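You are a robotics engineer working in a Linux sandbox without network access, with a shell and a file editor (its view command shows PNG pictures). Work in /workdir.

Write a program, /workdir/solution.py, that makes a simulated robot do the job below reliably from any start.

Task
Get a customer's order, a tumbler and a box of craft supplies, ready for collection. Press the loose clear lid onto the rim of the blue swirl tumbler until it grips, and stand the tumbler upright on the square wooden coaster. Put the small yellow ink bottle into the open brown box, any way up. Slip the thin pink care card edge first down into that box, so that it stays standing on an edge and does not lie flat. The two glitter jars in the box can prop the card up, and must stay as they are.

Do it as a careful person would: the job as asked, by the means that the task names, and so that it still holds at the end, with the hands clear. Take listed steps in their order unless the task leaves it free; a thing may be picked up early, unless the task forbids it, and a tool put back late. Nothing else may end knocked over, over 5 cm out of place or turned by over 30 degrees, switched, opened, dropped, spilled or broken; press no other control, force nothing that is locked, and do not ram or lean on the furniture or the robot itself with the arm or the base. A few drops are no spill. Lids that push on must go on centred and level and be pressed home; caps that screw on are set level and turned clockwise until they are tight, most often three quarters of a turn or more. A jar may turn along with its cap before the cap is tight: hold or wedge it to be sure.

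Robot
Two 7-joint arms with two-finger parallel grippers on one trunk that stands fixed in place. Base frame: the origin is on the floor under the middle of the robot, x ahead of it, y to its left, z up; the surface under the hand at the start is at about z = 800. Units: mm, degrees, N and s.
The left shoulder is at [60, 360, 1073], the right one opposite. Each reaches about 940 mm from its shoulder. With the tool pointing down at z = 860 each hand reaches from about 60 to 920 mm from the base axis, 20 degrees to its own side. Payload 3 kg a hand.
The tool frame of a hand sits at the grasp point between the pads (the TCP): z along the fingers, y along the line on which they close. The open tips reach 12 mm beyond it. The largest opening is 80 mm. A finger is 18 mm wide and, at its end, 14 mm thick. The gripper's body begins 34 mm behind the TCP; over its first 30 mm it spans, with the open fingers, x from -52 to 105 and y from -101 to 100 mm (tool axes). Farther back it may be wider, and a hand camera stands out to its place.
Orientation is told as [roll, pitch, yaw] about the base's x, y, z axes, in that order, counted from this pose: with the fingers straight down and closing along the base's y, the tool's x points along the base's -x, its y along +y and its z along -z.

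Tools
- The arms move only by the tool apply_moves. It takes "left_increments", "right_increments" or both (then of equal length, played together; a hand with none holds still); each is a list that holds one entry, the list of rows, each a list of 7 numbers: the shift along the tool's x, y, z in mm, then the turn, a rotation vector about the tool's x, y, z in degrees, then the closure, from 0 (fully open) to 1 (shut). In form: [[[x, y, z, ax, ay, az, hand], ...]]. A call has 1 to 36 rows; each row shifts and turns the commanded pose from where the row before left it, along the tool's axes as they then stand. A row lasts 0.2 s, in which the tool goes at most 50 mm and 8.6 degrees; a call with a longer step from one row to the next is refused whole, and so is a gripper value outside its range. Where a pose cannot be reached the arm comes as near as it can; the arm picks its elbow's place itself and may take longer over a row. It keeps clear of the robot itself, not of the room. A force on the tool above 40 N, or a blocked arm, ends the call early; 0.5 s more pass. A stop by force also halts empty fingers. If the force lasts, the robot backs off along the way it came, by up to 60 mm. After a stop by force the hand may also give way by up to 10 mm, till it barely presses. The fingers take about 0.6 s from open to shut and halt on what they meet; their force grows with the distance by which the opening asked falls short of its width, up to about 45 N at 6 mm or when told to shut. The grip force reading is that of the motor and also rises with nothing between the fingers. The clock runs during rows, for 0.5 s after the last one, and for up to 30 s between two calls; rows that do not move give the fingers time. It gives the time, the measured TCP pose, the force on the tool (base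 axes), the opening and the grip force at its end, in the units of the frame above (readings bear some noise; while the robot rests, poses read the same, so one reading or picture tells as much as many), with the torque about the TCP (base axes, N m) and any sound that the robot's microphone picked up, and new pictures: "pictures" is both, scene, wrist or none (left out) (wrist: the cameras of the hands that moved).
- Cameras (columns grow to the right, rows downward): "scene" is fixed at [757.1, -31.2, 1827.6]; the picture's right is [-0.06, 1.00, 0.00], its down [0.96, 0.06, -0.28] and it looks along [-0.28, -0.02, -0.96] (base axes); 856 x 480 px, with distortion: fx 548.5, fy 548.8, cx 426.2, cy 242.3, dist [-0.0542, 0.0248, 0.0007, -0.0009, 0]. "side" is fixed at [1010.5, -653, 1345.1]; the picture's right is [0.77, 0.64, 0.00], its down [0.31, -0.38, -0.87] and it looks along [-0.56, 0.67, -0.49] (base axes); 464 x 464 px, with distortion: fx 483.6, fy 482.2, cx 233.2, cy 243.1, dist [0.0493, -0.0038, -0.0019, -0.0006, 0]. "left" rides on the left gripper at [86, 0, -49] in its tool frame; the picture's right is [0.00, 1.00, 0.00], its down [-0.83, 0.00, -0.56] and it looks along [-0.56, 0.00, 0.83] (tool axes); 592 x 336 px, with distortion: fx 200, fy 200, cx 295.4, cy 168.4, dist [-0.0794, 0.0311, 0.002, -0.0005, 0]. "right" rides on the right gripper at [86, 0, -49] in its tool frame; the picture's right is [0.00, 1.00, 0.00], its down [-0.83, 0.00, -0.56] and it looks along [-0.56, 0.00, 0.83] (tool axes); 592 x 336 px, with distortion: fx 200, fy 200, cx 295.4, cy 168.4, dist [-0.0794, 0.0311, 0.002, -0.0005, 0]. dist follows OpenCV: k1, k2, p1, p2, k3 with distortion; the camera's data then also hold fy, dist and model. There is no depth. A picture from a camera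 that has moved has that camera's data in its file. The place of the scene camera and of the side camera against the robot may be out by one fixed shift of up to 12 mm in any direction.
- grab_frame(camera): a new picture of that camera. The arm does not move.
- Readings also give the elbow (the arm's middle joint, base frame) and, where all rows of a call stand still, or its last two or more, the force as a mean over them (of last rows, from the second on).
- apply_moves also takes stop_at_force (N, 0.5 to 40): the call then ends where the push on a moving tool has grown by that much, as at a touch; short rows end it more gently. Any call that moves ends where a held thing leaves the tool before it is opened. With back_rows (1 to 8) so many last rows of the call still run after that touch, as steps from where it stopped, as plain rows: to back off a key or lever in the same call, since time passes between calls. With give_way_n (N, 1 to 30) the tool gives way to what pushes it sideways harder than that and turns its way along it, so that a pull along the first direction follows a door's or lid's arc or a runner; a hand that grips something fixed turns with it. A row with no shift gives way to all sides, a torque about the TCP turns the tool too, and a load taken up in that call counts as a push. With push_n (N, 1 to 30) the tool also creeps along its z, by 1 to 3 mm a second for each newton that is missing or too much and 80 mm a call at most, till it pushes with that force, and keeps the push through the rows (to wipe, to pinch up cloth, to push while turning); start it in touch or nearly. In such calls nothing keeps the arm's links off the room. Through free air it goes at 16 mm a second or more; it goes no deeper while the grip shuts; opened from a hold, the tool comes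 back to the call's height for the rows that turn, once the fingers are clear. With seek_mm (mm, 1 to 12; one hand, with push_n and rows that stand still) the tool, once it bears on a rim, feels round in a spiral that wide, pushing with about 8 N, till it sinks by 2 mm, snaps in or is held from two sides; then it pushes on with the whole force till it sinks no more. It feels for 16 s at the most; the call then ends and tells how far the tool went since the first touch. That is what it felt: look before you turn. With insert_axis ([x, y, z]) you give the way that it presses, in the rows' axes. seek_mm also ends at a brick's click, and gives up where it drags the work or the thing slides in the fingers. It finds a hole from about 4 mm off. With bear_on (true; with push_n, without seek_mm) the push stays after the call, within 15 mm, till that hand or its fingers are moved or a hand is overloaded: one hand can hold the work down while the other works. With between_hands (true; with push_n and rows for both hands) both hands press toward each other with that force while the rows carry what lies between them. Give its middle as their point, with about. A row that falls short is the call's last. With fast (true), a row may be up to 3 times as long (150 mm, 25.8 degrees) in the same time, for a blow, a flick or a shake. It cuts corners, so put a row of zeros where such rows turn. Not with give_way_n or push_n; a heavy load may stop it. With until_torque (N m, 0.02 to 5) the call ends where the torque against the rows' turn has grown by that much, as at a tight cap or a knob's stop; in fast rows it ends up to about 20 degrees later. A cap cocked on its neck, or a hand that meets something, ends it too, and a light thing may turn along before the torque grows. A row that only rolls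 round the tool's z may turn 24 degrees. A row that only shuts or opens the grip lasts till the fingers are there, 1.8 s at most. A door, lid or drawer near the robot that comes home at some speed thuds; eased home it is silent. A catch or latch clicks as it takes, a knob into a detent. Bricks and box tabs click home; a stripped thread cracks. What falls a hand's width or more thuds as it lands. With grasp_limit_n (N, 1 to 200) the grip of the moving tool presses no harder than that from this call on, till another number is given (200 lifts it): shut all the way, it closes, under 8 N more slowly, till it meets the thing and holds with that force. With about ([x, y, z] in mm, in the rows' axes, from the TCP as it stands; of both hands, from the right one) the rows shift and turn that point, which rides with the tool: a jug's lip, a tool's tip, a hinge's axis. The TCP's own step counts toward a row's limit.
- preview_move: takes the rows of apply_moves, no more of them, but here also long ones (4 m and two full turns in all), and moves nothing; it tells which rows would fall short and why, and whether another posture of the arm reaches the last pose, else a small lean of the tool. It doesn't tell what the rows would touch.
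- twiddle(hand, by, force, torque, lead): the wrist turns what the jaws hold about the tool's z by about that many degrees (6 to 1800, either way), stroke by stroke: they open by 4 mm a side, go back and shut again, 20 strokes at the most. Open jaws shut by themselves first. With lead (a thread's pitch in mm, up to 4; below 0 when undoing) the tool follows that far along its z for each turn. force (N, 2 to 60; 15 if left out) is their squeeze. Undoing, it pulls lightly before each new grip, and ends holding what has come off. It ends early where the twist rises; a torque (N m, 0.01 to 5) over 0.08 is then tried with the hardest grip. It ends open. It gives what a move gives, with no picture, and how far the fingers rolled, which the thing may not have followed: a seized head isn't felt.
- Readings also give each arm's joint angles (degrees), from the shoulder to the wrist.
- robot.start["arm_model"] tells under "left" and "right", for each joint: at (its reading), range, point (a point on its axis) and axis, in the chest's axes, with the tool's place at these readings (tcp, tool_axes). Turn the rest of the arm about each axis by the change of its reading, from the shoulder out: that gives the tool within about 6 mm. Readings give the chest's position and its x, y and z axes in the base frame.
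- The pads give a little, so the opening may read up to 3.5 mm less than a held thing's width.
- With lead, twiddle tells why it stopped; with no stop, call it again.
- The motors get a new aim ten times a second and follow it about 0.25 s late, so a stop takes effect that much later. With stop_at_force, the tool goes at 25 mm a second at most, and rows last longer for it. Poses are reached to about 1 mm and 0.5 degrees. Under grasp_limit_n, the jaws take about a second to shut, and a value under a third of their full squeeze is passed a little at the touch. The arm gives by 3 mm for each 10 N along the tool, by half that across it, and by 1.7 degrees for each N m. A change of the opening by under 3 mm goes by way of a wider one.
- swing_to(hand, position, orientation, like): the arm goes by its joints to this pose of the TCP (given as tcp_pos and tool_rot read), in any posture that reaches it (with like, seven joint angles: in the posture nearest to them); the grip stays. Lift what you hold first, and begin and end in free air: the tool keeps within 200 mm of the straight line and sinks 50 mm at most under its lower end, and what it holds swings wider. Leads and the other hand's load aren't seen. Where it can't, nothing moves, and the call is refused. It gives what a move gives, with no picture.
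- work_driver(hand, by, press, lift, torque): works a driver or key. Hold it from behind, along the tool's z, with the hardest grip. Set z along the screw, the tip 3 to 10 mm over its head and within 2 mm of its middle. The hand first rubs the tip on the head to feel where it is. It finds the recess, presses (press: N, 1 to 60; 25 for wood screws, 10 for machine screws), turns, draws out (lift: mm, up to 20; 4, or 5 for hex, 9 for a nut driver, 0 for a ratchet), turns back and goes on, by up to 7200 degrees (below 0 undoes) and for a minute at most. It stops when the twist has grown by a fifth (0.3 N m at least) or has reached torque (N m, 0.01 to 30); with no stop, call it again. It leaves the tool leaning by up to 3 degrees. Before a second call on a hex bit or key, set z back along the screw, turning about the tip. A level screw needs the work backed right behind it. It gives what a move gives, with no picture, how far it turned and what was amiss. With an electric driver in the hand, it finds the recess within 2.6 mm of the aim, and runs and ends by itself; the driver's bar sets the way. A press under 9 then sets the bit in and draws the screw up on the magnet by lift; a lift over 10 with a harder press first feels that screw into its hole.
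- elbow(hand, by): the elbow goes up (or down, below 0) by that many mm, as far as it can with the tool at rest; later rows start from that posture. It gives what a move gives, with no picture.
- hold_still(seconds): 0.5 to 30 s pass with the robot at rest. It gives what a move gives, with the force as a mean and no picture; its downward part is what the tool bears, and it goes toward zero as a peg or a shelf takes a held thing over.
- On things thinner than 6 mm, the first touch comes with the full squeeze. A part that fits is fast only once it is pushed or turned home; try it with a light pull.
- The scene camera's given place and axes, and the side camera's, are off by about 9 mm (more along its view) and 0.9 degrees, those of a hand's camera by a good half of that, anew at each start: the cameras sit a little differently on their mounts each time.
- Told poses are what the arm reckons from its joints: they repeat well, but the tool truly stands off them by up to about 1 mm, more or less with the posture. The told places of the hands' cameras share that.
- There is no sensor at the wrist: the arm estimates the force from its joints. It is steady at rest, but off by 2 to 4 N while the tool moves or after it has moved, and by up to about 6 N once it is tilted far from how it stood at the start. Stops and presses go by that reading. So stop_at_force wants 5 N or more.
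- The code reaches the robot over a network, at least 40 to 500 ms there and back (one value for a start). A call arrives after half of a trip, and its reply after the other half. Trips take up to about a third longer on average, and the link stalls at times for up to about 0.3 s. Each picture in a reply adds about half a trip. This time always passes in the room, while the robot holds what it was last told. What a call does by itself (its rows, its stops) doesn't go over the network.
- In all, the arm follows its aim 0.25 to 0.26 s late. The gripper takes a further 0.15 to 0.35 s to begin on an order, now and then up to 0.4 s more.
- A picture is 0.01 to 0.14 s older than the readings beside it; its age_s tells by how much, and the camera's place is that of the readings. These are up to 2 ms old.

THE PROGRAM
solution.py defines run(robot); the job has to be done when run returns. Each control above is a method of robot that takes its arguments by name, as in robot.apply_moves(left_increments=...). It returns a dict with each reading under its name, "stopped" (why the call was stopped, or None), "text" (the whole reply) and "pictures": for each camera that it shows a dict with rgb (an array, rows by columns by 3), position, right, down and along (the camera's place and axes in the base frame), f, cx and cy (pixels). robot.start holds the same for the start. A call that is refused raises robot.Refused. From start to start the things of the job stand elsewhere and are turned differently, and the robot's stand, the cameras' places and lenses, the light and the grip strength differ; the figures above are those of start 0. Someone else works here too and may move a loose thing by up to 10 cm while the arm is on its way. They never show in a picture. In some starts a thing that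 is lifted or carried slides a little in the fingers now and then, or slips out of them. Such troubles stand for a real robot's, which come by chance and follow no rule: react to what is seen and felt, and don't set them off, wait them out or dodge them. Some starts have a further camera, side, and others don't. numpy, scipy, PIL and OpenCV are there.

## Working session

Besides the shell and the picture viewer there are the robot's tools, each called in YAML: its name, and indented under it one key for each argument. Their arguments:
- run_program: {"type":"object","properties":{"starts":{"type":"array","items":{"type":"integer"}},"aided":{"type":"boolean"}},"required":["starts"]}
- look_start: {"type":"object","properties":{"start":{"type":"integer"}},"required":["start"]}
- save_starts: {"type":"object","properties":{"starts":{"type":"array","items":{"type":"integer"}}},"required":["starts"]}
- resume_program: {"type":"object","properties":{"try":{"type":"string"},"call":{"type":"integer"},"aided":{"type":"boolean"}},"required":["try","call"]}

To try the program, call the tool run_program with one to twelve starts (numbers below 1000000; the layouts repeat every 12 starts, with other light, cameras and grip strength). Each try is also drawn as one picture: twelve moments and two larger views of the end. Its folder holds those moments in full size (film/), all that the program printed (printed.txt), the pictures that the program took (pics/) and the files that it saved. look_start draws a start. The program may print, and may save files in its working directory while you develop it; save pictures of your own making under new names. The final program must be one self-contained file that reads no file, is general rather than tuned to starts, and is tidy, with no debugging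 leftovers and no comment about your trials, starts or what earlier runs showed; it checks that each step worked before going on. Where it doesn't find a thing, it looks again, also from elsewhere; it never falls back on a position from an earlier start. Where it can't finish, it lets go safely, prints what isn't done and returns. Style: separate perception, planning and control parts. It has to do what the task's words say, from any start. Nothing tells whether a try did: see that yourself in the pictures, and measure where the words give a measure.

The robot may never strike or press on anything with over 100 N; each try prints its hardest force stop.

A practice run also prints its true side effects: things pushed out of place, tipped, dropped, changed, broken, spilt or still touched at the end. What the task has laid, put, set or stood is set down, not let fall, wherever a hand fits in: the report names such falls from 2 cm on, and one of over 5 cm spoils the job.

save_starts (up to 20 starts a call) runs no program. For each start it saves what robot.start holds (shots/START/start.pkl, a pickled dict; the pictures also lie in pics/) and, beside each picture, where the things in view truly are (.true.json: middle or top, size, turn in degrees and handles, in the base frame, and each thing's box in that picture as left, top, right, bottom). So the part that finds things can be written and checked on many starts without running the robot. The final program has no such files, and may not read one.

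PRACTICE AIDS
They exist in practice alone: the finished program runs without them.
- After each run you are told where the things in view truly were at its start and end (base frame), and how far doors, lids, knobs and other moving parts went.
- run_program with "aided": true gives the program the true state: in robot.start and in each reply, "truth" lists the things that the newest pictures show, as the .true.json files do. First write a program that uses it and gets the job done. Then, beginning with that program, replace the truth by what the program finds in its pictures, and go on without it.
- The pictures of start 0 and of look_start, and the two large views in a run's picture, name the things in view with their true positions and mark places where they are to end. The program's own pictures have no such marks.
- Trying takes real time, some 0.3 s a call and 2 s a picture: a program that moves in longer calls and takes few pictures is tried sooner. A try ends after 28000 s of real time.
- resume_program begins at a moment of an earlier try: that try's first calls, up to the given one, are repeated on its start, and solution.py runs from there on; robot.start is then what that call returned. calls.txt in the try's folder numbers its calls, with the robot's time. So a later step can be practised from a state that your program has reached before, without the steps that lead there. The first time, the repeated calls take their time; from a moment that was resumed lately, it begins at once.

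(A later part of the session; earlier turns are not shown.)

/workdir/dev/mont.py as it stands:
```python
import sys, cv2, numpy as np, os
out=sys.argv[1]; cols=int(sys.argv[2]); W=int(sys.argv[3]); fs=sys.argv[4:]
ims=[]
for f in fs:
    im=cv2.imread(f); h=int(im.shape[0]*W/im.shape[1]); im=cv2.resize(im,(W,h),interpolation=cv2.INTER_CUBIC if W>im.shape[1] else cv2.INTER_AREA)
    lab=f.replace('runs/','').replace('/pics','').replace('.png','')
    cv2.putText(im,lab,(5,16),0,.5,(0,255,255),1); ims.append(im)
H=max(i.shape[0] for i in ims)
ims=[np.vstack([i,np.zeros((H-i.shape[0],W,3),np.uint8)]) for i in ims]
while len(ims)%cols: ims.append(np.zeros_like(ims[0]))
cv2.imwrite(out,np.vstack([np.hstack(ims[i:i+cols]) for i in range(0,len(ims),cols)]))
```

```bash
cd /workdir; R=$(ls -d runs/*| tail -1); grep -v "^left_\|^right_\|^chest" $R/printed.txt | cut -c1-220 | head -80; ls $R/pics/*.png | xargs -n1 basename | xargs
```

```text
right t 1.9 [ 539.7  -50.  1100.4] [-0.1, 0.0, 0.0] F [-0.7 -0.3  0.1] T [-0.07, -0.1, -0.05] w 80.0 0.0 q [16.9, 3.1, 16.4, 110.4, -1.1, 66.7, 33.7] None []
right t 4.0 [539.8 -49.6 899.5] [0.0, 0.1, 0.0] F [ 0.2 -0.9  0.9] T [-0.06, -0.02, -0.09] w 80.0 0.0 q [18.3, 18.3, 14.7, 122.5, -7.1, 40.1, 37.8] None []
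right t 5.4 [539.5 -49.3 840.6] [0.0, 0.0, 0.0] F [ 0.5 -1.1  0.9] T [0.0, 0.02, -0.01] w 80.0 0.1 q [19.7, 25.3, 12.9, 122.5, -10.0, 33.2, 39.8] None []
right t 6.3 [540.7 -51.1 840.1] [0.0, 0.0, 0.0] F [ 0.8 -1.3  1.2] T [0.02, 0.01, -0.01] w 80.0 0.0 q [19.5, 25.3, 12.9, 122.5, -10.0, 33.2, 39.6] None []
right t 7.8 [539.4 -49.6 820.5] [0.0, 0.0, 0.0] F [-0.4 -0.9  1.5] T [0.01, -0.12, -0.09] w 80.0 0.0 q [20.3, 27.8, 12.1, 122.2, -11.0, 31.1, 40.4] None []
right t 9.4 [539.4 -49.6 820.6] [0.0, 0.0, 0.0] F [-0.3 -0.4  1.3] T [-0.06, -0.13, -0.08] w 74.5 12.6 q [20.3, 27.8, 12.1, 122.2, -11.0, 31.1, 40.4] None []
right t 11.6 [ 539.4  -50.8 1079.5] [-0.1, 0.1, 0.0] F [-0.7 -0.1 -1.2] T [-0.07, -0.16, -0.08] w 74.5 13.3 q [17.1, 3.7, 16.0, 112.7, -1.1, 63.9, 33.6] None []
right t 13.8 [ 538.9 -324.3 1079.9] [0.0, 0.0, 0.0] F [-0.8 -0.2  1.1] T [-0.07, -0.07, -0.06] w 74.5 12.6 q [3.9, -11.8, 0.3, 130.6, 0.1, 61.3, 4.1] None []
right t 15.0 [ 539.8 -323.1 1047.1] [0.0, 0.0, 0.0] F [ 0.1 -0.3  0.6] T [0.02, -0.14, -0.02] w 74.5 13.0 q [3.9, -9.7, 0.5, 133.4, 0.1, 56.3, 4.3] None []
right t 15.9 [ 538.7 -324.  1047. ] [0.0, 0.0, 0.0] F [-0.1 -0.2  0.4] T [-0.05, -0.07, -0.06] w 74.5 13.0 q [3.9, -9.9, 0.4, 133.6, 0.1, 56.3, 4.2] None []
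   TRUE tumbler lid ([539.0, -324.0, 1034.0], -90.0, 0, [1026.0, 1041.0])
right t 19.2 [ 538.8 -323.9 1030.9] [0.0, 0.0, 0.0] F [-2.1  0.7  2.3] T [-0.15, -0.25, -0.06] w 74.5 13.2 q [3.9, -8.7, 0.4, 134.9, 0.0, 53.9, 4.2] stopped in row 12 (right hand): the force on the tool changed by as muc
time_s: 19.2
right joints allow a turn about the tool's z of: [110.0, -210.0]
stopped in row 12 (right hand): the force on the tool changed by as much as was asked; the commanded pose now lies on the row's line, as far along as the tool got
   TRUE tumbler lid ([539.0, -324.0, 1018.0], -90.0, 0, [1010.0, 1025.0])
right t 21.0 [ 538.8 -323.9 1030.8] [-0.1, 0.0, 0.0] F [-1.9  0.3  3.7] T [-0.19, -0.25, -0.05] w 74.5 13.6 q [3.9, -8.7, 0.4, 134.9, 0.0, 53.8, 4.3] None []
   TRUE tumbler lid ([539.0, -324.0, 1018.0], -90.0, 0, [1010.0, 1025.0])
right t 22.3 [ 538.9 -323.9 1030.8] [-0.1, 0.0, 0.0] F [-2.4  0.2  5.7] T [-0.21, -0.25, -0.04] w 74.5 13.3 q [3.9, -8.7, 0.4, 134.9, 0.0, 53.8, 4.3] None []
   TRUE tumbler lid ([539.0, -324.0, 1018.0], -90.0, 0, [1010.0, 1025.0])
right t 23.6 [ 539.  -323.9 1030.7] [-0.1, -0.1, 0.0] F [-2.9  0.   7.7] T [-0.19, -0.24, -0.05] w 74.5 13.1 q [3.9, -8.7, 0.5, 134.9, 0.0, 53.7, 4.3] None []
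   TRUE tumbler lid ([540.0, -324.0, 1018.0], -90.0, 0, [1010.0, 1025.0])
right t 24.9 [ 539.2 -323.8 1030.7] [-0.1, -0.1, 0.0] F [-3.2  0.   9.7] T [-0.2, -0.24, -0.06] w 74.5 13.1 q [3.9, -8.6, 0.5, 134.9, 0.0, 53.6, 4.3] None []
   TRUE tumbler lid ([540.0, -324.0, 1018.0], -90.0, 0, [1010.0, 1025.0])
right t 26.3 [ 539.7 -323.9 1030.2] [0.0, -0.2, 0.0] F [-3.3  0.  10.7] T [-0.17, -0.22, -0.04] w 74.5 12.7 q [3.9, -8.6, 0.4, 134.9, 0.1, 53.5, 4.2] None []
   TRUE tumbler lid ([540.0, -324.0, 1018.0], -90.0, 0, [1010.0, 1025.0])
right t 28.0 [ 539.6 -324.  1030.3] [0.0, 0.0, 0.0] F [-2.1  0.1  0.5] T [-0.13, -0.31, -0.07] w 80.0 0.1 q [3.9, -8.6, 0.4, 134.8, 0.1, 53.8, 4.3] None []
right t 29.4 [ 538.4 -323.7 1055.2] [0.0, 0.0, 0.0] F [-0.5 -1.1  0.2] T [0.07, -0.13, -0.08] w 80.0 0.1 q [3.8, -10.5, 0.5, 133.0, 0.1, 57.5, 4.3] None []
   TRUE tumbler lid ([539.0, -324.0, 1018.0], -90.0, 0, [1010.0, 1025.0])
right t 31.3 [ 538.5 -323.7 1055. ] [0.0, 0.0, 0.0] F [-0.7 -1.   0.2] T [0.06, -0.14, -0.07] w 0.0 18.2 q [3.8, -10.5, 0.5, 132.9, 0.1, 57.5, 4.3] None []
right t 34.4 [ 538.7 -323.8 1037.3] [0.0, 0.1, 0.0] F [-0.4  0.   1.8] T [-0.07, -0.08, -0.1] w 0.0 17.8 q [3.8, -9.2, 0.5, 134.4, 0.1, 54.9, 4.3] stopped in row 12 (right hand): the force on the tool changed by as much 
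time_s: 34.4
right joints allow a turn about the tool's z of: [110.0, -210.0]
heard: snap
stopped in row 12 (right hand): the force on the tool changed by as much as was asked; the commanded pose now lies on the row's line, as far along as the tool got
   TRUE tumbler lid ([539.0, -324.0, 1018.0], -90.0, 0, [1010.0, 1025.0])
right t 35.9 [ 538.8 -323.8 1037.3] [0.0, 0.0, 0.0] F [-1.1 -0.4  5.5] T [-0.06, -0.03, -0.08] w 0.0 18.2 q [3.8, -9.2, 0.5, 134.4, 0.1, 54.8, 4.2] None []
   TRUE tumbler lid ([539.0, -324.0, 1018.0], -90.0, 0, [1010.0, 1025.0])
right t 37.2 [ 538.9 -323.7 1037.3] [0.0, 0.0, 0.0] F [-1.5 -0.4  7.6] T [-0.04, 0.0, -0.05] w 0.0 18.0 q [3.8, -9.2, 0.5, 134.4, 0.1, 54.8, 4.2] None []
   TRUE tumbler lid ([539.0, -324.0, 1018.0], -90.0, 0, [1010.0, 1025.0])
right t 38.5 [ 539.  -323.6 1037.3] [0.0, 0.0, 0.0] F [-2.  -0.3  9.5] T [-0.08, 0.03, -0.05] w 0.0 17.7 q [3.8, -9.2, 0.5, 134.4, 0.1, 54.8, 4.3] None []
   TRUE tumbler lid ([539.0, -324.0, 1018.0], -90.0, 0, [1010.0, 1025.0])
right t 39.8 [ 539.2 -323.7 1037.4] [0.0, 0.0, 0.0] F [-2.6 -0.3 13.6] T [-0.09, 0.08, -0.02] w 0.0 18.3 q [3.8, -9.1, 0.5, 134.3, 0.0, 54.8, 4.3] None []
   TRUE tumbler lid ([540.0, -324.0, 1018.0], -90.0, 0, [1010.0, 1025.0])
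right t 41.1 [ 538.9 -323.7 1037.4] [0.0, -0.2, 0.0] F [-2.4 -0.9 17.3] T [-0.08, 0.05, -0.03] w 0.0 18.1 q [3.8, -9.2, 0.5, 134.5, 0.0, 54.6, 4.3] None []
   TRUE tumbler lid ([539.0, -324.0, 1018.0], -90.0, 0, [1010.0, 1025.0])
right t 42.4 [ 539.4 -323.6 1037.4] [-0.1, -0.1, 0.0] F [-3.5 -0.4 18.6] T [-0.12, 0.14, -0.06] w 0.0 17.5 q [3.8, -9.1, 0.5, 134.3, 0.0, 54.7, 4.3] None []
   TRUE tumbler lid ([540.0, -324.0, 1018.0], -90.0, 0, [1010.0, 1025.0])
right t 43.7 [ 539.3 -323.5 1037.4] [-0.1, -0.2, 0.0] F [-3.9 -0.7 22.4] T [-0.13, 0.15, -0.06] w 0.0 18.0 q [3.8, -9.1, 0.5, 134.4, 0.0, 54.6, 4.3] None []
   TRUE tumbler lid ([540.0, -324.0, 1018.0], -90.0, 0, [1010.0, 1025.0])
right t 45.0 [ 539.2 -323.8 1037.4] [0.0, -0.2, 0.0] F [-3.5  0.3 24. ] T [-0.08, 0.16, -0.09] w 0.0 18.2 q [3.8, -9.1, 0.5, 134.4, 0.1, 54.5, 4.2] None []
   TRUE tumbler lid ([540.0, -324.0, 1018.0], -90.0, 0, [1010.0, 1025.0])
right t 46.3 [ 539.4 -323.4 1037.4] [-0.1, -0.2, 0.0] F [-4.8 -0.3 28.4] T [-0.21, 0.21, 0.0] w 0.0 17.9 q [3.8, -9.1, 0.5, 134.4, 0.0, 54.5, 4.3] None []
   TRUE tumbler lid ([540.0, -324.0, 1018.0], -90.0, 0, [1010.0, 1025.0])
right t 47.6 [ 539.4 -323.7 1037.4] [0.0, -0.3, 0.0] F [-5.   0.9 30.3] T [-0.23, 0.21, 0.0] w 0.0 17.8 q [3.8, -9.1, 0.5, 134.4, 0.1, 54.5, 4.2] None []
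   TRUE tumbler lid ([540.0, -324.0, 1018.0], -90.0, 0, [1010.0, 1025.0])
right t 48.9 [ 539.8 -323.5 1037.3] [-0.1, -0.3, 0.0] F [-5.8  0.  34.3] T [-0.3, 0.28, -0.01] w 0.0 17.7 q [3.8, -9.0, 0.5, 134.3, 0.0, 54.4, 4.3] None []
   TRUE tumbler lid ([540.0, -324.0, 1018.0], -90.0, 0, [1010.0, 1025.0])
right t 50.2 [ 537.8 -324.9 1043.6] [0.0, 0.0, 0.0] F [0.8 0.  0.9] T [-0.12, 0.15, 0.01] w 0.0 17.7 q [3.8, -9.9, 0.4, 134.1, 0.1, 55.8, 4.2] None []
   TRUE tumbler lid ([539.0, -324.0, 1018.0], -90.0, 0, [1010.0, 1025.0])
000_left.png 000_right.png 000_scene.png 000_side.png 001_right.png 002_right.png 005_right.png 007_right.png 008_right.png 010_right.png 012_right.png 012_scene.png 013_right.png 013_scene.png 014_side.png 021_right.png 022_right.png 022_scene.png 024_right.png 024_scene.png 038_right.png 038_scene.png 039_side.png
```

```bash
cd /workdir; cat > dev/lib0.py <<'E'
import numpy as np, pickle, time
from scipy.spatial.transform import Rotation as Rot
np.set_printoptions(precision=1,suppress=True,linewidth=200)
R0=np.diag([-1.,1,-1])
def rpy(r,p,y): return Rot.from_euler('xyz',[r,p,y],degrees=True).as_matrix()@R0
def torpy(R): return Rot.from_matrix(R@R0).as_euler('xyz',degrees=True)
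class Arm:
    def __init__(s,robot,side):
        s.robot=robot; s.side=side; s.grip=0.; s.take(robot.start); s.cp,s.cR=s.p,s.R
        s.grip=1-robot.start[side+'_width']/80 if robot.start[side+'_grip_force']<3 else 1
        s.grip=min(1,max(0,s.grip))
    def take(s,r):
        s.r=r; s.p=np.array(r[s.side+'_tcp_pos']); s.R=rpy(*r[s.side+'_tool_rot']); s.w=r[s.side+'_width']; s.f=np.array(r[s.side+'_force']); s.q=r[s.side+'_joint angles']
    def rows(s,p,R,step=40,ang=7):
        p=np.array(p,float); w=Rot.from_matrix(s.cR.T@R).as_rotvec()
        n=int(max(1,np.ceil(np.linalg.norm(p-s.cp)/step),np.ceil(np.degrees(np.linalg.norm(w))/ang)))
        out=[];Rc=s.cR
        for i in range(n):
            out.append([*map(float,Rc.T@(p-s.cp)/n),*map(float,np.degrees(w)/n),float(s.grip)]); Rc=Rc@Rot.from_rotvec(w/n).as_matrix()
        return out
    def call(s,rows,**kw):
        r=s.robot.apply_moves(**{s.side+'_increments':[rows]},**kw); s.take(r)
        for w in rows:
            s.cp=s.cp+s.cR@w[:3]; s.cR=s.cR@Rot.from_rotvec(w[3:6],degrees=True).as_matrix()
        if r['stopped'] or 'push_n' in kw or 'out of reach' in r['text']: s.cp,s.cR=s.p,s.R
        s.show(); return r
    def show(s):
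        r=s.r; print(s.side,'t',r['time_s'],s.p,'err',s.p-s.cp,r[s.side+'_tool_rot'],'F',s.f,'w',s.w,r[s.side+'_grip_force'],'q',np.round(s.q).astype(int))
        for l in r['text'].split('\n'):
            if not l.startswith(('left_','right_','chest','time_s','left joints','right joints')): print('     >',l)
    def move(s,p,R=None,step=40,ang=7,**kw):
        rows=s.rows(p,s.cR if R is None else R,step,ang)
        while len(rows)>36:
            s.call(rows[:36]); rows=rows[36:]
        return s.call(rows,**kw)
    def setw(s,w,**kw):
        s.grip=1-w/80
        return s.call([[0,0,0,0,0,0,s.grip]],**kw)
    def still(s,n=3,**kw): return s.call([[0,0,0,0,0,0,s.grip]]*n,**kw)
    def swing(s,p,R,like=None):
        kw={} if like is None else {'like':list(map(float,like))}
        r=s.robot.swing_to(hand=s.side,position=list(map(float,p)),orientation=list(map(float,torpy(R))),**kw); s.take(r); s.cp,s.cR=np.array(p,float),R; s.show(); return r
def truth(r,name):
    for t in r.get('truth',[]):
        if t['name']==name: return t
def tr(r,name):
    t=truth(r,name)
    print('   TRUE',name,t and (t['centre'],t['yaw'],t['tilt'],t['foot_top_z']))
    return t
def level(head):
    z=np.array([np.cos(np.radians(head)),np.sin(np.radians(head)),0]); y=np.array([0,0,1.]); return np.c_[np.cross(y,z),y,z]
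E
cat dev/lib0.py > solution.py; cat >> solution.py <<'E'
def run(robot):
    L=Arm(robot,'left'); A=Arm(robot,'right'); D=rpy(0,0,0)
    A.move([539.5,-324,1060],D); A.setw(80); A.still()
    A.move([539.5,-324,1000],D,step=5,stop_at_force=6,pictures='wrist')
    A.setw(0,pictures='wrist')
    A.move([539.5,-324,1035],D,step=10,pictures='both'); A.still(); tr(A.r,'blue swirl tumbler'); tr(A.r,'tumbler lid')
    A.move([654,-236,1035],D,step=20,pictures='both'); tr(A.r,'blue swirl tumbler')
    A.move([654,-236,1005],D,step=2,stop_at_force=6,pictures='both'); tr(A.r,'blue swirl tumbler')
    A.setw(80); A.move([654,-236,1070],D,step=10,pictures='both'); tr(A.r,'blue swirl tumbler'); tr(A.r,'tumbler lid')
    A.move([654,-236,1150],D);A.move([480,-400,1200],D)
    L.move([620,290,960],D); L.setw(50,pictures='wrist')
    L.move([620,290,864],D,step=5,stop_at_force=6,pictures='wrist')
    L.setw(0,grasp_limit_n=20,pictures='wrist')
    L.move([620,290,975],D,step=20,pictures='wrist'); tr(L.r,'yellow ink bottle')
    L.move([700,145,975],rpy(0,0,-90),step=20,pictures='both'); tr(L.r,'yellow ink bottle')
    L.move([700,145,860],step=5,stop_at_force=6,pictures='both'); tr(L.r,'yellow ink bottle')
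    L.setw(42); L.move([700,145,975],step=20,pictures='both'); tr(L.r,'yellow ink bottle')
    L.move([560,140,950],rpy(0,0,-66),pictures='wrist'); L.setw(36)
    L.move([560,140,825],pictures='wrist')
    L.move([560,140,805],step=1,stop_at_force=6,pictures='wrist'); tr(L.r,'care card')
    L.move(L.p-[0,0,2]); L.still()
    L.move([540,140,L.cp[2]],step=4,pictures='wrist'); tr(L.r,'care card')
    L.move([540,140,L.cp[2]],rpy(0,0,25),ang=4,pictures='wrist'); tr(L.r,'care card')
    L.move([505,140,L.cp[2]],step=4,pictures='wrist'); tr(L.r,'care card')
    L.move([505,140,900],pictures='both'); tr(L.r,'care card')
E
```

```text
(no output)
```

resume_program:
  try: "004_start4"
  call: 34
  aided: true

```text
start 4: the program ran to its end; ended at 123 s after 32 calls; force stops 0; side effects: none; picture: runs/005_start4/film.png
truly, at the start (base frame, mm): blue swirl tumbler middle [539.0, -324.0, 908.0], turned -177.0 degrees; wooden coaster middle [654.0, -236.0, 806.0], turned -85.0 degrees; yellow ink bottle middle [620.0, 290.0, 843.0], turned 0.0 degrees; packing box middle [700.0, 50.0, 844.0], turned -90.0 degrees; care card middle [560.0, 140.0, 801.0], turned -66.0 degrees; gift carton top [700.0, 50.0, 804.0], turned -90.0 degrees; ink bottle cap middle [620.0, 290.0, 873.0], turned 0.0 degrees; lid middle [700.0, 95.0, 887.0], turned -90.0 degrees; lid middle [700.0, 5.0, 887.0], turned -90.0 degrees; turner switch middle [900.0, 354.0, 941.0], turned to -12.0 degrees (shut -12.0, open 12.0); glitter jar middle [700.0, 95.0, 847.0], turned -90.0 degrees; ink bottle cap middle [765.0, -246.0, 873.0], turned -86.0 degrees; ink bottle cap middle [761.0, -301.0, 873.0], turned -71.0 degrees; ink bottle cap middle [760.0, -358.0, 873.0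], turned -70.0 degrees; drive socket middle [900.0, 303.0, 896.0], turned to 0.0 degrees (shut 0.0, open 360.0)
truly, at the end (base frame, mm): blue swirl tumbler middle [654.0, -236.0, 920.0], turned -177.0 degrees; wooden coaster middle [654.0, -236.0, 806.0], turned -85.0 degrees; yellow ink bottle middle [705.0, 145.0, 847.0], turned -91.0 degrees; packing box middle [705.0, 50.0, 844.0], turned -91.0 degrees; care card middle [521.0, 138.0, 801.0], turned -50.0 degrees; gift carton top [705.0, 50.0, 804.0], turned -91.0 degrees; ink bottle cap middle [705.0, 145.0, 877.0], turned -91.0 degrees; lid middle [705.0, 95.0, 887.0], turned -91.0 degrees; glitter jar middle [705.0, 95.0, 847.0], turned -91.0 degrees; lid middle [703.0, 5.0, 887.0], turned -91.0 degrees; glitter jar middle [703.0, 5.0, 847.0], turned -91.0 degrees; tumbler lid middle [653.0, -236.0, 1030.0], turned -90.0 degrees; turner arm middle [900.0, 145.0, 896.0], turned 90.0 degrees; black tumbler middle [900.0, 34.0, 895.0], turned 90.0 degrees; cup turner middle [899.0, 233.0, 869.0], turned -90.0 degrees; mixing cup middle [765.0, 470.0, 833.0], turned -94.0 degrees
truly, parts that move: turner switch turns from -12 (shut) to 12 (open) degrees: -12 at the start, -12 to -12 on the way, -12 at the end; drive socket turns from 0 (shut) to 360 (open) degrees: 0 at the start, 0 to 0 on the way, 0 at the end
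 0.1, -89.9] F [ 1.2 -0.5  1.2] w 20.7 18.0 q [  6  37  14  97 -12  47 -64]
     > stopped in row 23 (left hand): the force on the tool changed by as much as was asked; the commanded pose now lies on the row's line, as far along as the tool got
   TRUE yellow ink bottle ([701.0, 145.0, 847.0], -90.0, 0, [804.0, 890.0])
left t 99.0 [699.4 144.8 867.6] err [-1.1  0.3  0.1] [0.0, 0.1, -89.9] F [ 1.6 -0.9  0.6] w 41.6 0.1 q [  6  37  14  98 -12  47 -64]
left t 100.8 [699.1 145.4 974.9] err [-0.9  0.4 -0.1] [0.0, 0.1, -89.9] F [ 1.  -3.5 -0.4] w 41.6 0.1 q [  5  28  16  95  -9  58 -66]
   TRUE yellow ink bottle ([700.0, 145.0, 847.0], -90.0, 0, [804.0, 890.0])
left t 102.7 [559.4 140.7 949.4] err [-0.6  0.7 -0.6] [-0.1, 0.1, -65.9] F [-1.3  0.1  0.9] w 41.6 0.0 q [  8   9  16 127  -4  45 -40]
left t 104.1 [559.7 140.9 949.2] err [-0.3  0.9 -0.8] [-0.2, 0.2, -66.0] F [-1.3  0.1  1.1] w 35.6 0.0 q [  8   9  16 126  -4  45 -40]
left t 105.6 [565.1 139.8 841.8] err [ 5.1 -0.2 16.8] [4.8, -1.9, -65.3] F [ 5.6 -3.2 12.6] w 35.6 0.0 q [ 12  22  11 130 -15  25 -30]
left t 109.1 [559.3 140.6 814.8] err [0. 0. 0.] [-0.1, 0.0, -66.0] F [ 0.7 -1.2  1.9] w 35.6 0.0 q [ 10  26  13 128 -12  28 -34]
     > stopped in row 13 (left hand): the force on the tool changed by as much as was asked; the commanded pose now lies on the row's line, as far along as the tool got
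   TRUE care card ([560.0, 140.0, 801.0], -66.0, 0, [800.0, 802.0])
left t 110.0 [559.5 140.6 814.7] err [0.2 0.  1.9] [0.0, 0.0, -66.0] F [-0.3 -0.4  5.1] w 35.6 0.1 q [ 10  26  13 128 -12  28 -34]
left t 111.3 [559.6 140.6 814.6] err [0.3 0.  1.8] [0.0, 0.0, -66.0] F [ 0.  -0.6  5.3] w 35.6 0.1 q [ 10  26  13 128 -12  28 -34]
left t 113.1 [540.5 139.9 814.5] err [ 0.5 -0.1  1.7] [0.0, 0.0, -66.0] F [ 4.8 -2.9  4.3] w 35.6 0.1 q [ 11  24  13 131 -12  26 -33]
   TRUE care card ([549.0, 139.0, 801.0], -66.0, 0, [800.0, 802.0])
left t 118.5 [539.8 140.5 814.5] err [-0.2  0.5  1.7] [0.0, 0.0, 25.1] F [-0.8 -0.2  7.3] w 35.6 0.1 q [ 29  23  -4 131   4  26  47]
   TRUE care card ([549.0, 139.0, 801.0], -49.0, 0, [800.0, 802.0])
left t 121.1 [506.1 139.8 814.5] err [ 1.1 -0.2  1.7] [0.0, -0.1, 25.2] F [ 4.3 -1.7  7.2] w 35.6 0.1 q [ 31  20  -4 138   3  23  49]
   TRUE care card ([522.0, 138.0, 801.0], -50.0, 0, [800.0, 802.0])
left t 122.5 [505.1 140.2 900. ] err [0.1 0.2 0. ] [0.1, 0.0, 25.1] F [ 0.5 -1.4  0.8] w 35.6 0.1 q [ 31   7  -5 138   1  35  51]
   TRUE care card ([521.0, 138.0, 801.0], -50.0, 0, [800.0, 802.0])
```

```bash
cd /workdir; R=$(ls -d runs/*| tail -1); echo $R; cat $R/printed.txt | cut -c1-220 | head -80; ls $R/pics/*.png | xargs -n1 basename | xargs; tail -3 $R/calls.txt
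```

```text
runs/005_start4
right t 51.6 [ 539.5 -323.7 1059.6] err [ 0.   0.3 -0.4] [0.0, 0.1, 0.0] F [ 0.1 -0.9  1.1] w 0.0 18.1 q [  4 -11   0 132   0  58   4]
right t 53.1 [ 539.5 -323.8 1059.8] err [ 0.   0.2 -0.2] [0.3, 0.0, 0.0] F [ 0.5 -1.5  1.3] w 79.8 0.1 q [  4 -11   0 132   0  58   4]
right t 54.4 [ 539.5 -323.8 1059.8] err [ 0.   0.2 -0.2] [0.3, 0.0, 0.0] F [ 0.4 -1.2  1.4] w 79.8 0.1 q [  4 -11   0 132   0  58   4]
right t 57.5 [ 539.6 -323.8  999.4] err [ 0.1  0.2 -0.6] [0.3, 0.1, 0.0] F [-0.3 -0.3  2.2] w 79.8 0.1 q [  4  -6   0 137   0  49   4]
right t 59.4 [ 539.6 -323.8  999.6] err [ 0.1  0.2 -0.4] [0.3, 0.0, 0.0] F [-0.5 -0.4  1.9] w 72.5 22.6 q [  4  -6   0 137   0  49   4]
right t 61.0 [ 538.9 -324.2 1034.6] err [-0.6 -0.2 -0.4] [0.3, 0.1, 0.0] F [ 0.3 -1.6 -1.5] w 72.5 23.1 q [  4  -9   0 135   0  54   4]
right t 62.5 [ 539.1 -324.2 1034.6] err [-0.4 -0.2 -0.4] [0.3, 0.0, 0.0] F [ 0.  -1.6 -1.4] w 72.5 22.9 q [  4  -9   0 135   0  54   4]
   TRUE blue swirl tumbler ([539.0, -324.0, 943.0], -177.0, 0, [835.0, 1052.0])
   TRUE tumbler lid ([539.0, -324.0, 1053.0], -90.0, 0, [1045.0, 1060.0])
right t 64.9 [ 653.5 -235.4 1034.8] err [-0.5  0.6 -0.2] [0.3, 0.0, 0.0] F [-0.3 -1.3 -2.7] w 72.5 23.1 q [  8  12   4 109  -1  60  12]
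   TRUE blue swirl tumbler ([653.0, -236.0, 943.0], -177.0, 0, [835.0, 1052.0])
right t 68.7 [ 654.  -235.9 1011.6] err [0. 0. 0.] [0.2, 0.1, 0.0] F [-1.  -1.3 -3.2] w 72.2 23.1 q [  8  13   4 110  -1  57  12]
     > stopped in row 15 (right hand): the force on the tool changed by as much as was asked; the commanded pose now lies on the row's line, as far along as the tool got
   TRUE blue swirl tumbler ([654.0, -236.0, 920.0], -177.0, 0, [812.0, 1029.0])
right t 70.2 [ 654.1 -235.9 1011.8] err [0.1 0.  0.2] [0.2, 0.0, 0.0] F [-0.8 -1.4 -1.3] w 80.0 0.0 q [  8  13   4 110  -1  57  12]
right t 72.1 [ 653.4 -236.  1069.6] err [-0.6 -0.  -0.4] [0.2, 0.0, 0.0] F [ 0.4 -0.1 -0.7] w 80.0 0.0 q [  8  10   4 106  -1  64  12]
   TRUE blue swirl tumbler ([654.0, -236.0, 920.0], -177.0, 0, [812.0, 1029.0])
   TRUE tumbler lid ([653.0, -236.0, 1030.0], -90.0, 0, [1022.0, 1037.0])
right t 73.4 [ 653.8 -236.  1149.8] err [-0.2 -0.  -0.2] [0.2, 0.0, 0.0] F [ 0.1  0.3 -0.2] w 80.0 0.1 q [ 8  8  4 97  0 75 12]
right t 76.3 [ 480.2 -399.3 1199. ] err [ 0.2  0.7 -1. ] [0.2, 0.1, 0.0] F [-0.6 -0.4  0.2] w 80.0 0.1 q [  0 -25  -4 125  -2  80  -4]
left t 78.4 [620.3 290.  960.5] err [ 0.3 -0.   0.5] [0.0, 0.0, 0.0] F [ 0.  -1.2  2.2] w 80.0 0.0 q [  5  11   2 122   0  47   8]
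left t 79.7 [619.8 289.9 960.1] err [-0.2 -0.1  0.1] [0.0, 0.0, 0.0] F [ 0.3 -0.9  1.8] w 49.9 0.0 q [  5  11   2 122  -1  47   8]
left t 84.5 [620.1 289.9 863.3] err [ 0.1 -0.1 -0.7] [0.0, 0.0, 0.0] F [-0.3 -1.   1.3] w 49.9 0.0 q [  5  21   2 124  -1  35   8]
left t 86.5 [620.1 290.  863.4] err [ 0.1 -0.  -0.6] [0.0, 0.0, 0.0] F [ 0.2 -0.4  1.3] w 20.7 18.3 q [  5  21   2 124  -1  35   8]
left t 88.5 [619.4 290.2 974.2] err [-0.6  0.2 -0.8] [0.0, 0.1, 0.0] F [ 0.7 -0.1 -1.8] w 20.7 18.2 q [  5   9   2 122   0  49   8]
   TRUE yellow ink bottle ([619.0, 290.0, 954.0], 0.0, 0, [911.0, 997.0])
left t 91.9 [699.9 145.1 975.1] err [-0.1  0.1  0.1] [0.4, 0.0, -89.6] F [ 1.2 -0.3  1.7] w 20.7 18.1 q [  5  28  16  95  -9  58 -66]
   TRUE yellow ink bottle ([700.0, 145.0, 955.0], -90.0, 0, [912.0, 998.0])
left t 97.5 [700.5 144.5 867.5] err [0. 0. 0.] [0.0, 0.1, -89.9] F [ 1.2 -0.5  1.2] w 20.7 18.0 q [  6  37  14  97 -12  47 -64]
     > stopped in row 23 (left hand): the force on the tool changed by as much as was asked; the commanded pose now lies on the row's line, as far along as the tool got
   TRUE yellow ink bottle ([701.0, 145.0, 847.0], -90.0, 0, [804.0, 890.0])
left t 99.0 [699.4 144.8 867.6] err [-1.1  0.3  0.1] [0.0, 0.1, -89.9] F [ 1.6 -0.9  0.6] w 41.6 0.1 q [  6  37  14  98 -12  47 -64]
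left t 100.8 [699.1 145.4 974.9] err [-0.9  0.4 -0.1] [0.0, 0.1, -89.9] F [ 1.  -3.5 -0.4] w 41.6 0.1 q [  5  28  16  95  -9  58 -66]
   TRUE yellow ink bottle ([700.0, 145.0, 847.0], -90.0, 0, [804.0, 890.0])
left t 102.7 [559.4 140.7 949.4] err [-0.6  0.7 -0.6] [-0.1, 0.1, -65.9] F [-1.3  0.1  0.9] w 41.6 0.0 q [  8   9  16 127  -4  45 -40]
left t 104.1 [559.7 140.9 949.2] err [-0.3  0.9 -0.8] [-0.2, 0.2, -66.0] F [-1.3  0.1  1.1] w 35.6 0.0 q [  8   9  16 126  -4  45 -40]
left t 105.6 [565.1 139.8 841.8] err [ 5.1 -0.2 16.8] [4.8, -1.9, -65.3] F [ 5.6 -3.2 12.6] w 35.6 0.0 q [ 12  22  11 130 -15  25 -30]
left t 109.1 [559.3 140.6 814.8] err [0. 0. 0.] [-0.1, 0.0, -66.0] F [ 0.7 -1.2  1.9] w 35.6 0.0 q [ 10  26  13 128 -12  28 -34]
     > stopped in row 13 (left hand): the force on the tool changed by as much as was asked; the commanded pose now lies on the row's line, as far along as the tool got
   TRUE care card ([560.0, 140.0, 801.0], -66.0, 0, [800.0, 802.0])
left t 110.0 [559.5 140.6 814.7] err [0.2 0.  1.9] [0.0, 0.0, -66.0] F [-0.3 -0.4  5.1] w 35.6 0.1 q [ 10  26  13 128 -12  28 -34]
left t 111.3 [559.6 140.6 814.6] err [0.3 0.  1.8] [0.0, 0.0, -66.0] F [ 0.  -0.6  5.3] w 35.6 0.1 q [ 10  26  13 128 -12  28 -34]
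left t 113.1 [540.5 139.9 814.5] err [ 0.5 -0.1  1.7] [0.0, 0.0, -66.0] F [ 4.8 -2.9  4.3] w 35.6 0.1 q [ 11  24  13 131 -12  26 -33]
   TRUE care card ([549.0, 139.0, 801.0], -66.0, 0, [800.0, 802.0])
left t 118.5 [539.8 140.5 814.5] err [-0.2  0.5  1.7] [0.0, 0.0, 25.1] F [-0.8 -0.2  7.3] w 35.6 0.1 q [ 29  23  -4 131   4  26  47]
   TRUE care card ([549.0, 139.0, 801.0], -49.0, 0, [800.0, 802.0])
left t 121.1 [506.1 139.8 814.5] err [ 1.1 -0.2  1.7] [0.0, -0.1, 25.2] F [ 4.3 -1.7  7.2] w 35.6 0.1 q [ 31  20  -4 138   3  23  49]
   TRUE care card ([522.0, 138.0, 801.0], -50.0, 0, [800.0, 802.0])
left t 122.5 [505.1 140.2 900. ] err [0.1 0.2 0. ] [0.1, 0.0, 25.1] F [ 0.5 -1.4  0.8] w 35.6 0.1 q [ 31   7  -5 138   1  35  51]
   TRUE care card ([521.0, 138.0, 801.0], -50.0, 0, [800.0, 802.0])
043_side.png 048_right.png 049_right.png 051_right.png 051_scene.png 053_right.png 053_scene.png 054_right.png 054_scene.png 056_right.png 056_scene.png 061_left.png 062_left.png 064_left.png 065_left.png 066_left.png 066_scene.png 067_left.png 067_scene.png 069_left.png 069_scene.png 070_left.png 072_left.png 073_left.png 077_left.png 078_left.png 080_left.png 081_left.png 081_scene.png
64 118.5 s apply_moves
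65 121.1 s apply_moves
66 122.5 s apply_moves
```

```bash
cd /workdir; P=runs/005_start4/pics; python3 dev/mont.py dev/m.png 2 888 $P/049_right.png $P/053_right.png $P/064_left.png $P/067_left.png $P/073_left.png $P/078_left.png $P/080_left.png $P/081_left.png
cat dev/lib0.py > solution.py; cat >> solution.py <<'E'
def card(L):
    r=L.robot.grab_frame(camera='scene'); return tr(r,'care card')
def run(robot):
    L=Arm(robot,'left'); L.grip=1-36/80
    L.move([521,138,830],rpy(0,0,0)); L.setw(0); L.still()
    L.move([521,138,805],step=1,stop_at_force=6); tr(L.r,'care card'); z=L.p[2]
    for dz,step in ((0.3,4),(2,4),(6,4),(6,1),(6,20)):
        print('== dz',dz,'step',step)
        L.move([521,138,z-dz]); L.still()
        L.move([521,168,z-dz],step=step); tr(L.r,'care card')
        L.move([521,138,z-dz],step=step); tr(L.r,'care card')
    L.move([521,138,830]); tr(L.r,'care card')
E
```

```text
(no output)
```

resume_program:
  try: "005_start4"
  call: 66
  aided: true

```text
start 4: the program ran to its end; ended at 174 s after 25 calls; force stops 0; side effects: none; picture: runs/006_start4/film.png
truly, at the start (base frame, mm): blue swirl tumbler middle [539.0, -324.0, 908.0], turned -177.0 degrees; wooden coaster middle [654.0, -236.0, 806.0], turned -85.0 degrees; yellow ink bottle middle [620.0, 290.0, 843.0], turned 0.0 degrees; packing box middle [700.0, 50.0, 844.0], turned -90.0 degrees; care card middle [560.0, 140.0, 801.0], turned -66.0 degrees; gift carton top [700.0, 50.0, 804.0], turned -90.0 degrees; ink bottle cap middle [620.0, 290.0, 873.0], turned 0.0 degrees; lid middle [700.0, 95.0, 887.0], turned -90.0 degrees; lid middle [700.0, 5.0, 887.0], turned -90.0 degrees; turner switch middle [900.0, 354.0, 941.0], turned to -12.0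 degrees (shut -12.0, open 12.0); glitter jar middle [700.0, 95.0, 847.0], turned -90.0 degrees; ink bottle cap middle [765.0, -246.0, 873.0], turned -86.0 degrees; ink bottle cap middle [761.0, -301.0, 873.0], turned -71.0 degrees; ink bottle cap middle [760.0, -358.0, 873.0], turned -70.0 degrees; drive socket middle [900.0, 303.0, 896.0], turned to 0.0 degrees (shut 0.0, open 360.0)
truly, at the end (base frame, mm): blue swirl tumbler middle [654.0, -236.0, 920.0], turned -177.0 degrees; wooden coaster middle [654.0, -236.0, 806.0], turned -85.0 degrees; yellow ink bottle middle [705.0, 145.0, 847.0], turned -91.0 degrees; packing box middle [705.0, 50.0, 844.0], turned -91.0 degrees; care card middle [526.0, 145.0, 801.0], turned -50.0 degrees; gift carton top [705.0, 50.0, 804.0], turned -91.0 degrees; glitter jar middle [705.0, 95.0, 847.0], turned -91.0 degrees; ink bottle cap middle [705.0, 145.0, 877.0], turned -91.0 degrees; lid middle [705.0, 95.0, 887.0], turned -91.0 degrees; glitter jar middle [703.0, 5.0, 847.0], turned -91.0 degrees; lid middle [703.0, 5.0, 887.0], turned -91.0 degrees; tumbler lid middle [653.0, -236.0, 1030.0], turned -90.0 degrees; turner arm middle [900.0, 145.0, 896.0], turned 90.0 degrees; cup turner middle [899.0, 233.0, 869.0], turned -90.0 degrees; black tumbler middle [900.0, 34.0, 895.0], turned 90.0 degrees; mixing cup middle [765.0, 470.0, 833.0], turned -94.0 degrees
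truly, parts that move: turner switch turns from -12 (shut) to 12 (open) degrees: -12 at the start, -12 to -12 on the way, -12 at the end; drive socket turns from 0 (shut) to 360 (open) degrees: 0 at the start, 0 to 0 on the way, 0 at the end
TRUE care card ([524.0, 163.0, 801.0], -49.0, 0, [800.0, 802.0])
left t 145.7 [521.1 138.6 814.5] err [0.1 0.6 2. ] [0.0, 0.0, 0.0] F [-0.2  2.4  6.9] w 0.0 15.0 q [ 27  21  -1 135   1  24  25]
   TRUE care card ([525.0, 142.0, 801.0], -49.0, 0, [800.0, 802.0])
== dz 6 step 4
left t 146.6 [521.1 138.3 814.3] err [0.1 0.3 5.8] [-0.1, -0.1, 0.0] F [-3.3  3.8 15.5] w 0.0 15.8 q [ 27  21  -1 135   1  24  25]
left t 147.9 [521.4 138.  814.1] err [0.4 0.  5.6] [-0.1, -0.1, 0.0] F [-2.5  2.7 15.1] w 0.0 15.6 q [ 27  21  -1 135   1  24  25]
left t 150.2 [521.9 163.6 814.4] err [ 0.9 -4.4  5.9] [-0.4, -0.3, -0.3] F [ 1.8 -7.4 15.6] w 0.0 15.4 q [ 24  20  -1 137   2  23  21]
   TRUE care card ([526.0, 166.0, 801.0], -49.0, 0, [800.0, 802.0])
left t 152.5 [522.  139.5 814.2] err [1.  1.5 5.7] [0.0, -0.2, 0.1] F [ 1.4  5.7 15.6] w 0.0 14.7 q [ 27  21  -1 135   1  24  25]
   TRUE care card ([526.0, 143.0, 801.0], -49.0, 0, [800.0, 802.0])
== dz 6 step 1
left t 153.4 [522.  139.1 814.2] err [1.  1.1 5.7] [-0.1, -0.2, 0.1] F [ 1.2  4.5 15.7] w 0.0 15.8 q [ 27  21  -1 135   1  24  25]
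left t 154.7 [522.1 138.7 814.3] err [1.1 0.7 5.8] [-0.1, -0.2, 0.1] F [ 1.6  3.2 15.3] w 0.0 15.7 q [ 27  21  -1 135   1  24  25]
left t 161.4 [521.7 164.  814.6] err [ 0.7 -4.   6.1] [-0.4, -0.3, -0.3] F [ 1.1 -8.5 15.5] w 0.0 15.8 q [ 24  20  -1 137   2  23  22]
   TRUE care card ([526.0, 167.0, 801.0], -49.0, 0, [800.0, 802.0])
left t 168.1 [522.8 140.  814.3] err [1.8 2.  5.8] [-0.1, -0.2, 0.1] F [-0.5  6.2 16.4] w 0.0 15.8 q [ 26  21  -1 135   1  24  25]
   TRUE care card ([527.0, 143.0, 801.0], -49.0, 0, [800.0, 802.0])
== dz 6 step 20
left t 169.0 [522.8 139.5 814.3] err [1.8 1.5 5.8] [-0.1, -0.2, 0.1] F [-0.1  4.9 16.2] w 0.0 15.5 q [ 26  21  -1 134   1  24  25]
left t 170.3 [522.8 138.9 814.2] err [1.8 0.9 5.7] [-0.1, -0.2, 0.1] F [ 0.   3.3 15.9] w 0.0 15.2 q [ 26  21  -1 134   1  24  25]
left t 171.4 [521.5 163.8 814.4] err [ 0.5 -4.2  5.9] [-0.4, -0.2, -0.3] F [ 1.1 -9.7 14. ] w 0.0 15.4 q [ 24  20  -1 137   2  23  22]
   TRUE care card ([526.0, 165.0, 801.0], -50.0, 0, [800.0, 802.0])
left t 172.5 [521.8 139.7 814.4] err [0.8 1.7 5.9] [0.0, -0.1, 0.1] F [ 0.4  6.1 14.8] w 0.0 15.2 q [ 26  21  -1 135   1  24  25]
   TRUE care card ([527.0, 145.0, 801.0], -50.0, 0, [800.0, 802.0])
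left t 173.4 [520.3 137.7 829.3] err [-0.7 -0.3 -0.7] [-0.1, 0.0, -0.1] F [ 0.4 -1.1 -1.6] w 0.0 15.1 q [ 26  19  -1 135   1  26  25]
   TRUE care card ([526.0, 145.0, 801.0], -50.0, 0, [800.0, 802.0])
```

```bash
cd /workdir; R=$(ls -d runs/*| tail -1); echo $R; cat $R/printed.txt | cut -c1-130 | head -80
```

```text
runs/006_start4
left t 124.3 [521.6 137.3 830.6] err [ 0.6 -0.7  0.6] [0.1, 0.0, -0.5] F [-0.1 -1.4  1. ] w 35.6 0.0 q [ 27  19  -1 135   1  26  2
left t 126.2 [521.6 137.6 830.5] err [ 0.6 -0.4  0.5] [-0.4, 0.1, -0.3] F [-0.1 -1.6  0.2] w 0.0 15.4 q [ 27  19  -1 135   2  26  
left t 127.5 [521.6 137.6 830.5] err [ 0.6 -0.4  0.5] [-0.4, 0.1, -0.3] F [-0.2 -1.7  0.3] w 0.0 15.1 q [ 27  19  -1 135   2  26  
left t 131.9 [521.4 137.7 814.5] err [0. 0. 0.] [-0.4, 0.1, -0.3] F [ 1.4 -1.3  3.2] w 0.0 15.2 q [ 27  21  -1 135   2  24  24]
     > stopped in row 19 (left hand): the force on the tool changed by as much as was asked; the commanded pose now lies on the ro
   TRUE care card ([521.0, 138.0, 801.0], -50.0, 0, [800.0, 802.0])
== dz 0.3 step 4
left t 132.8 [520.6 137.9 814.7] err [-0.4 -0.1  0.5] [-0.4, 0.1, -0.3] F [ 1.2 -1.6  2.2] w 0.0 15.5 q [ 27  21  -1 135   2  24  
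left t 134.3 [520.5 137.8 814.7] err [-0.5 -0.2  0.5] [-0.4, 0.1, -0.3] F [ 1.8 -1.4  2. ] w 0.0 15.5 q [ 27  21  -1 135   2  24  
left t 136.6 [521.  166.9 814.7] err [ 0.  -1.1  0.5] [-0.4, 0.0, -0.3] F [ 1.1 -2.8  4.3] w 0.0 15.8 q [ 24  20  -1 137   2  23  
   TRUE care card ([522.0, 147.0, 801.0], -50.0, 0, [800.0, 802.0])
left t 138.9 [520.7 137.7 814.6] err [-0.3 -0.3  0.4] [-0.3, 0.1, -0.3] F [-0.2  1.8  1.2] w 0.0 15.3 q [ 27  21  -1 135   2  24  
   TRUE care card ([523.0, 138.0, 801.0], -49.0, 0, [800.0, 802.0])
== dz 2 step 4
left t 139.8 [520.8 137.6 814.5] err [-0.2 -0.4  2. ] [-0.4, 0.0, -0.3] F [-1.4  2.3  5.8] w 0.0 15.8 q [ 26  21  -1 135   2  24  
left t 141.1 [520.9 137.6 814.5] err [-0.1 -0.4  2. ] [-0.4, 0.0, -0.3] F [-1.3  2.3  5.4] w 0.0 15.0 q [ 26  21  -1 135   2  24  
left t 143.4 [521.  166.1 814.3] err [ 0.  -1.9  1.8] [-0.4, 0.0, -0.4] F [-1.4 -5.4  6.2] w 0.0 15.1 q [ 24  20  -1 137   2  23  
   TRUE care card ([524.0, 163.0, 801.0], -49.0, 0, [800.0, 802.0])
left t 145.7 [521.1 138.6 814.5] err [0.1 0.6 2. ] [0.0, 0.0, 0.0] F [-0.2  2.4  6.9] w 0.0 15.0 q [ 27  21  -1 135   1  24  25]
   TRUE care card ([525.0, 142.0, 801.0], -49.0, 0, [800.0, 802.0])
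== dz 6 step 4
left t 146.6 [521.1 138.3 814.3] err [0.1 0.3 5.8] [-0.1, -0.1, 0.0] F [-3.3  3.8 15.5] w 0.0 15.8 q [ 27  21  -1 135   1  24  25]
left t 147.9 [521.4 138.  814.1] err [0.4 0.  5.6] [-0.1, -0.1, 0.0] F [-2.5  2.7 15.1] w 0.0 15.6 q [ 27  21  -1 135   1  24  25]
left t 150.2 [521.9 163.6 814.4] err [ 0.9 -4.4  5.9] [-0.4, -0.3, -0.3] F [ 1.8 -7.4 15.6] w 0.0 15.4 q [ 24  20  -1 137   2  23 
   TRUE care card ([526.0, 166.0, 801.0], -49.0, 0, [800.0, 802.0])
left t 152.5 [522.  139.5 814.2] err [1.  1.5 5.7] [0.0, -0.2, 0.1] F [ 1.4  5.7 15.6] w 0.0 14.7 q [ 27  21  -1 135   1  24  25]
   TRUE care card ([526.0, 143.0, 801.0], -49.0, 0, [800.0, 802.0])
== dz 6 step 1
left t 153.4 [522.  139.1 814.2] err [1.  1.1 5.7] [-0.1, -0.2, 0.1] F [ 1.2  4.5 15.7] w 0.0 15.8 q [ 27  21  -1 135   1  24  25]
left t 154.7 [522.1 138.7 814.3] err [1.1 0.7 5.8] [-0.1, -0.2, 0.1] F [ 1.6  3.2 15.3] w 0.0 15.7 q [ 27  21  -1 135   1  24  25]
left t 161.4 [521.7 164.  814.6] err [ 0.7 -4.   6.1] [-0.4, -0.3, -0.3] F [ 1.1 -8.5 15.5] w 0.0 15.8 q [ 24  20  -1 137   2  23 
   TRUE care card ([526.0, 167.0, 801.0], -49.0, 0, [800.0, 802.0])
left t 168.1 [522.8 140.  814.3] err [1.8 2.  5.8] [-0.1, -0.2, 0.1] F [-0.5  6.2 16.4] w 0.0 15.8 q [ 26  21  -1 135   1  24  25]
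   TRUE care card ([527.0, 143.0, 801.0], -49.0, 0, [800.0, 802.0])
== dz 6 step 20
left t 169.0 [522.8 139.5 814.3] err [1.8 1.5 5.8] [-0.1, -0.2, 0.1] F [-0.1  4.9 16.2] w 0.0 15.5 q [ 26  21  -1 134   1  24  25]
left t 170.3 [522.8 138.9 814.2] err [1.8 0.9 5.7] [-0.1, -0.2, 0.1] F [ 0.   3.3 15.9] w 0.0 15.2 q [ 26  21  -1 134   1  24  25]
left t 171.4 [521.5 163.8 814.4] err [ 0.5 -4.2  5.9] [-0.4, -0.2, -0.3] F [ 1.1 -9.7 14. ] w 0.0 15.4 q [ 24  20  -1 137   2  23 
   TRUE care card ([526.0, 165.0, 801.0], -50.0, 0, [800.0, 802.0])
left t 172.5 [521.8 139.7 814.4] err [0.8 1.7 5.9] [0.0, -0.1, 0.1] F [ 0.4  6.1 14.8] w 0.0 15.2 q [ 26  21  -1 135   1  24  25]
   TRUE care card ([527.0, 145.0, 801.0], -50.0, 0, [800.0, 802.0])
left t 173.4 [520.3 137.7 829.3] err [-0.7 -0.3 -0.7] [-0.1, 0.0, -0.1] F [ 0.4 -1.1 -1.6] w 0.0 15.1 q [ 26  19  -1 135   1  26  
   TRUE care card ([526.0, 145.0, 801.0], -50.0, 0, [800.0, 802.0])
```

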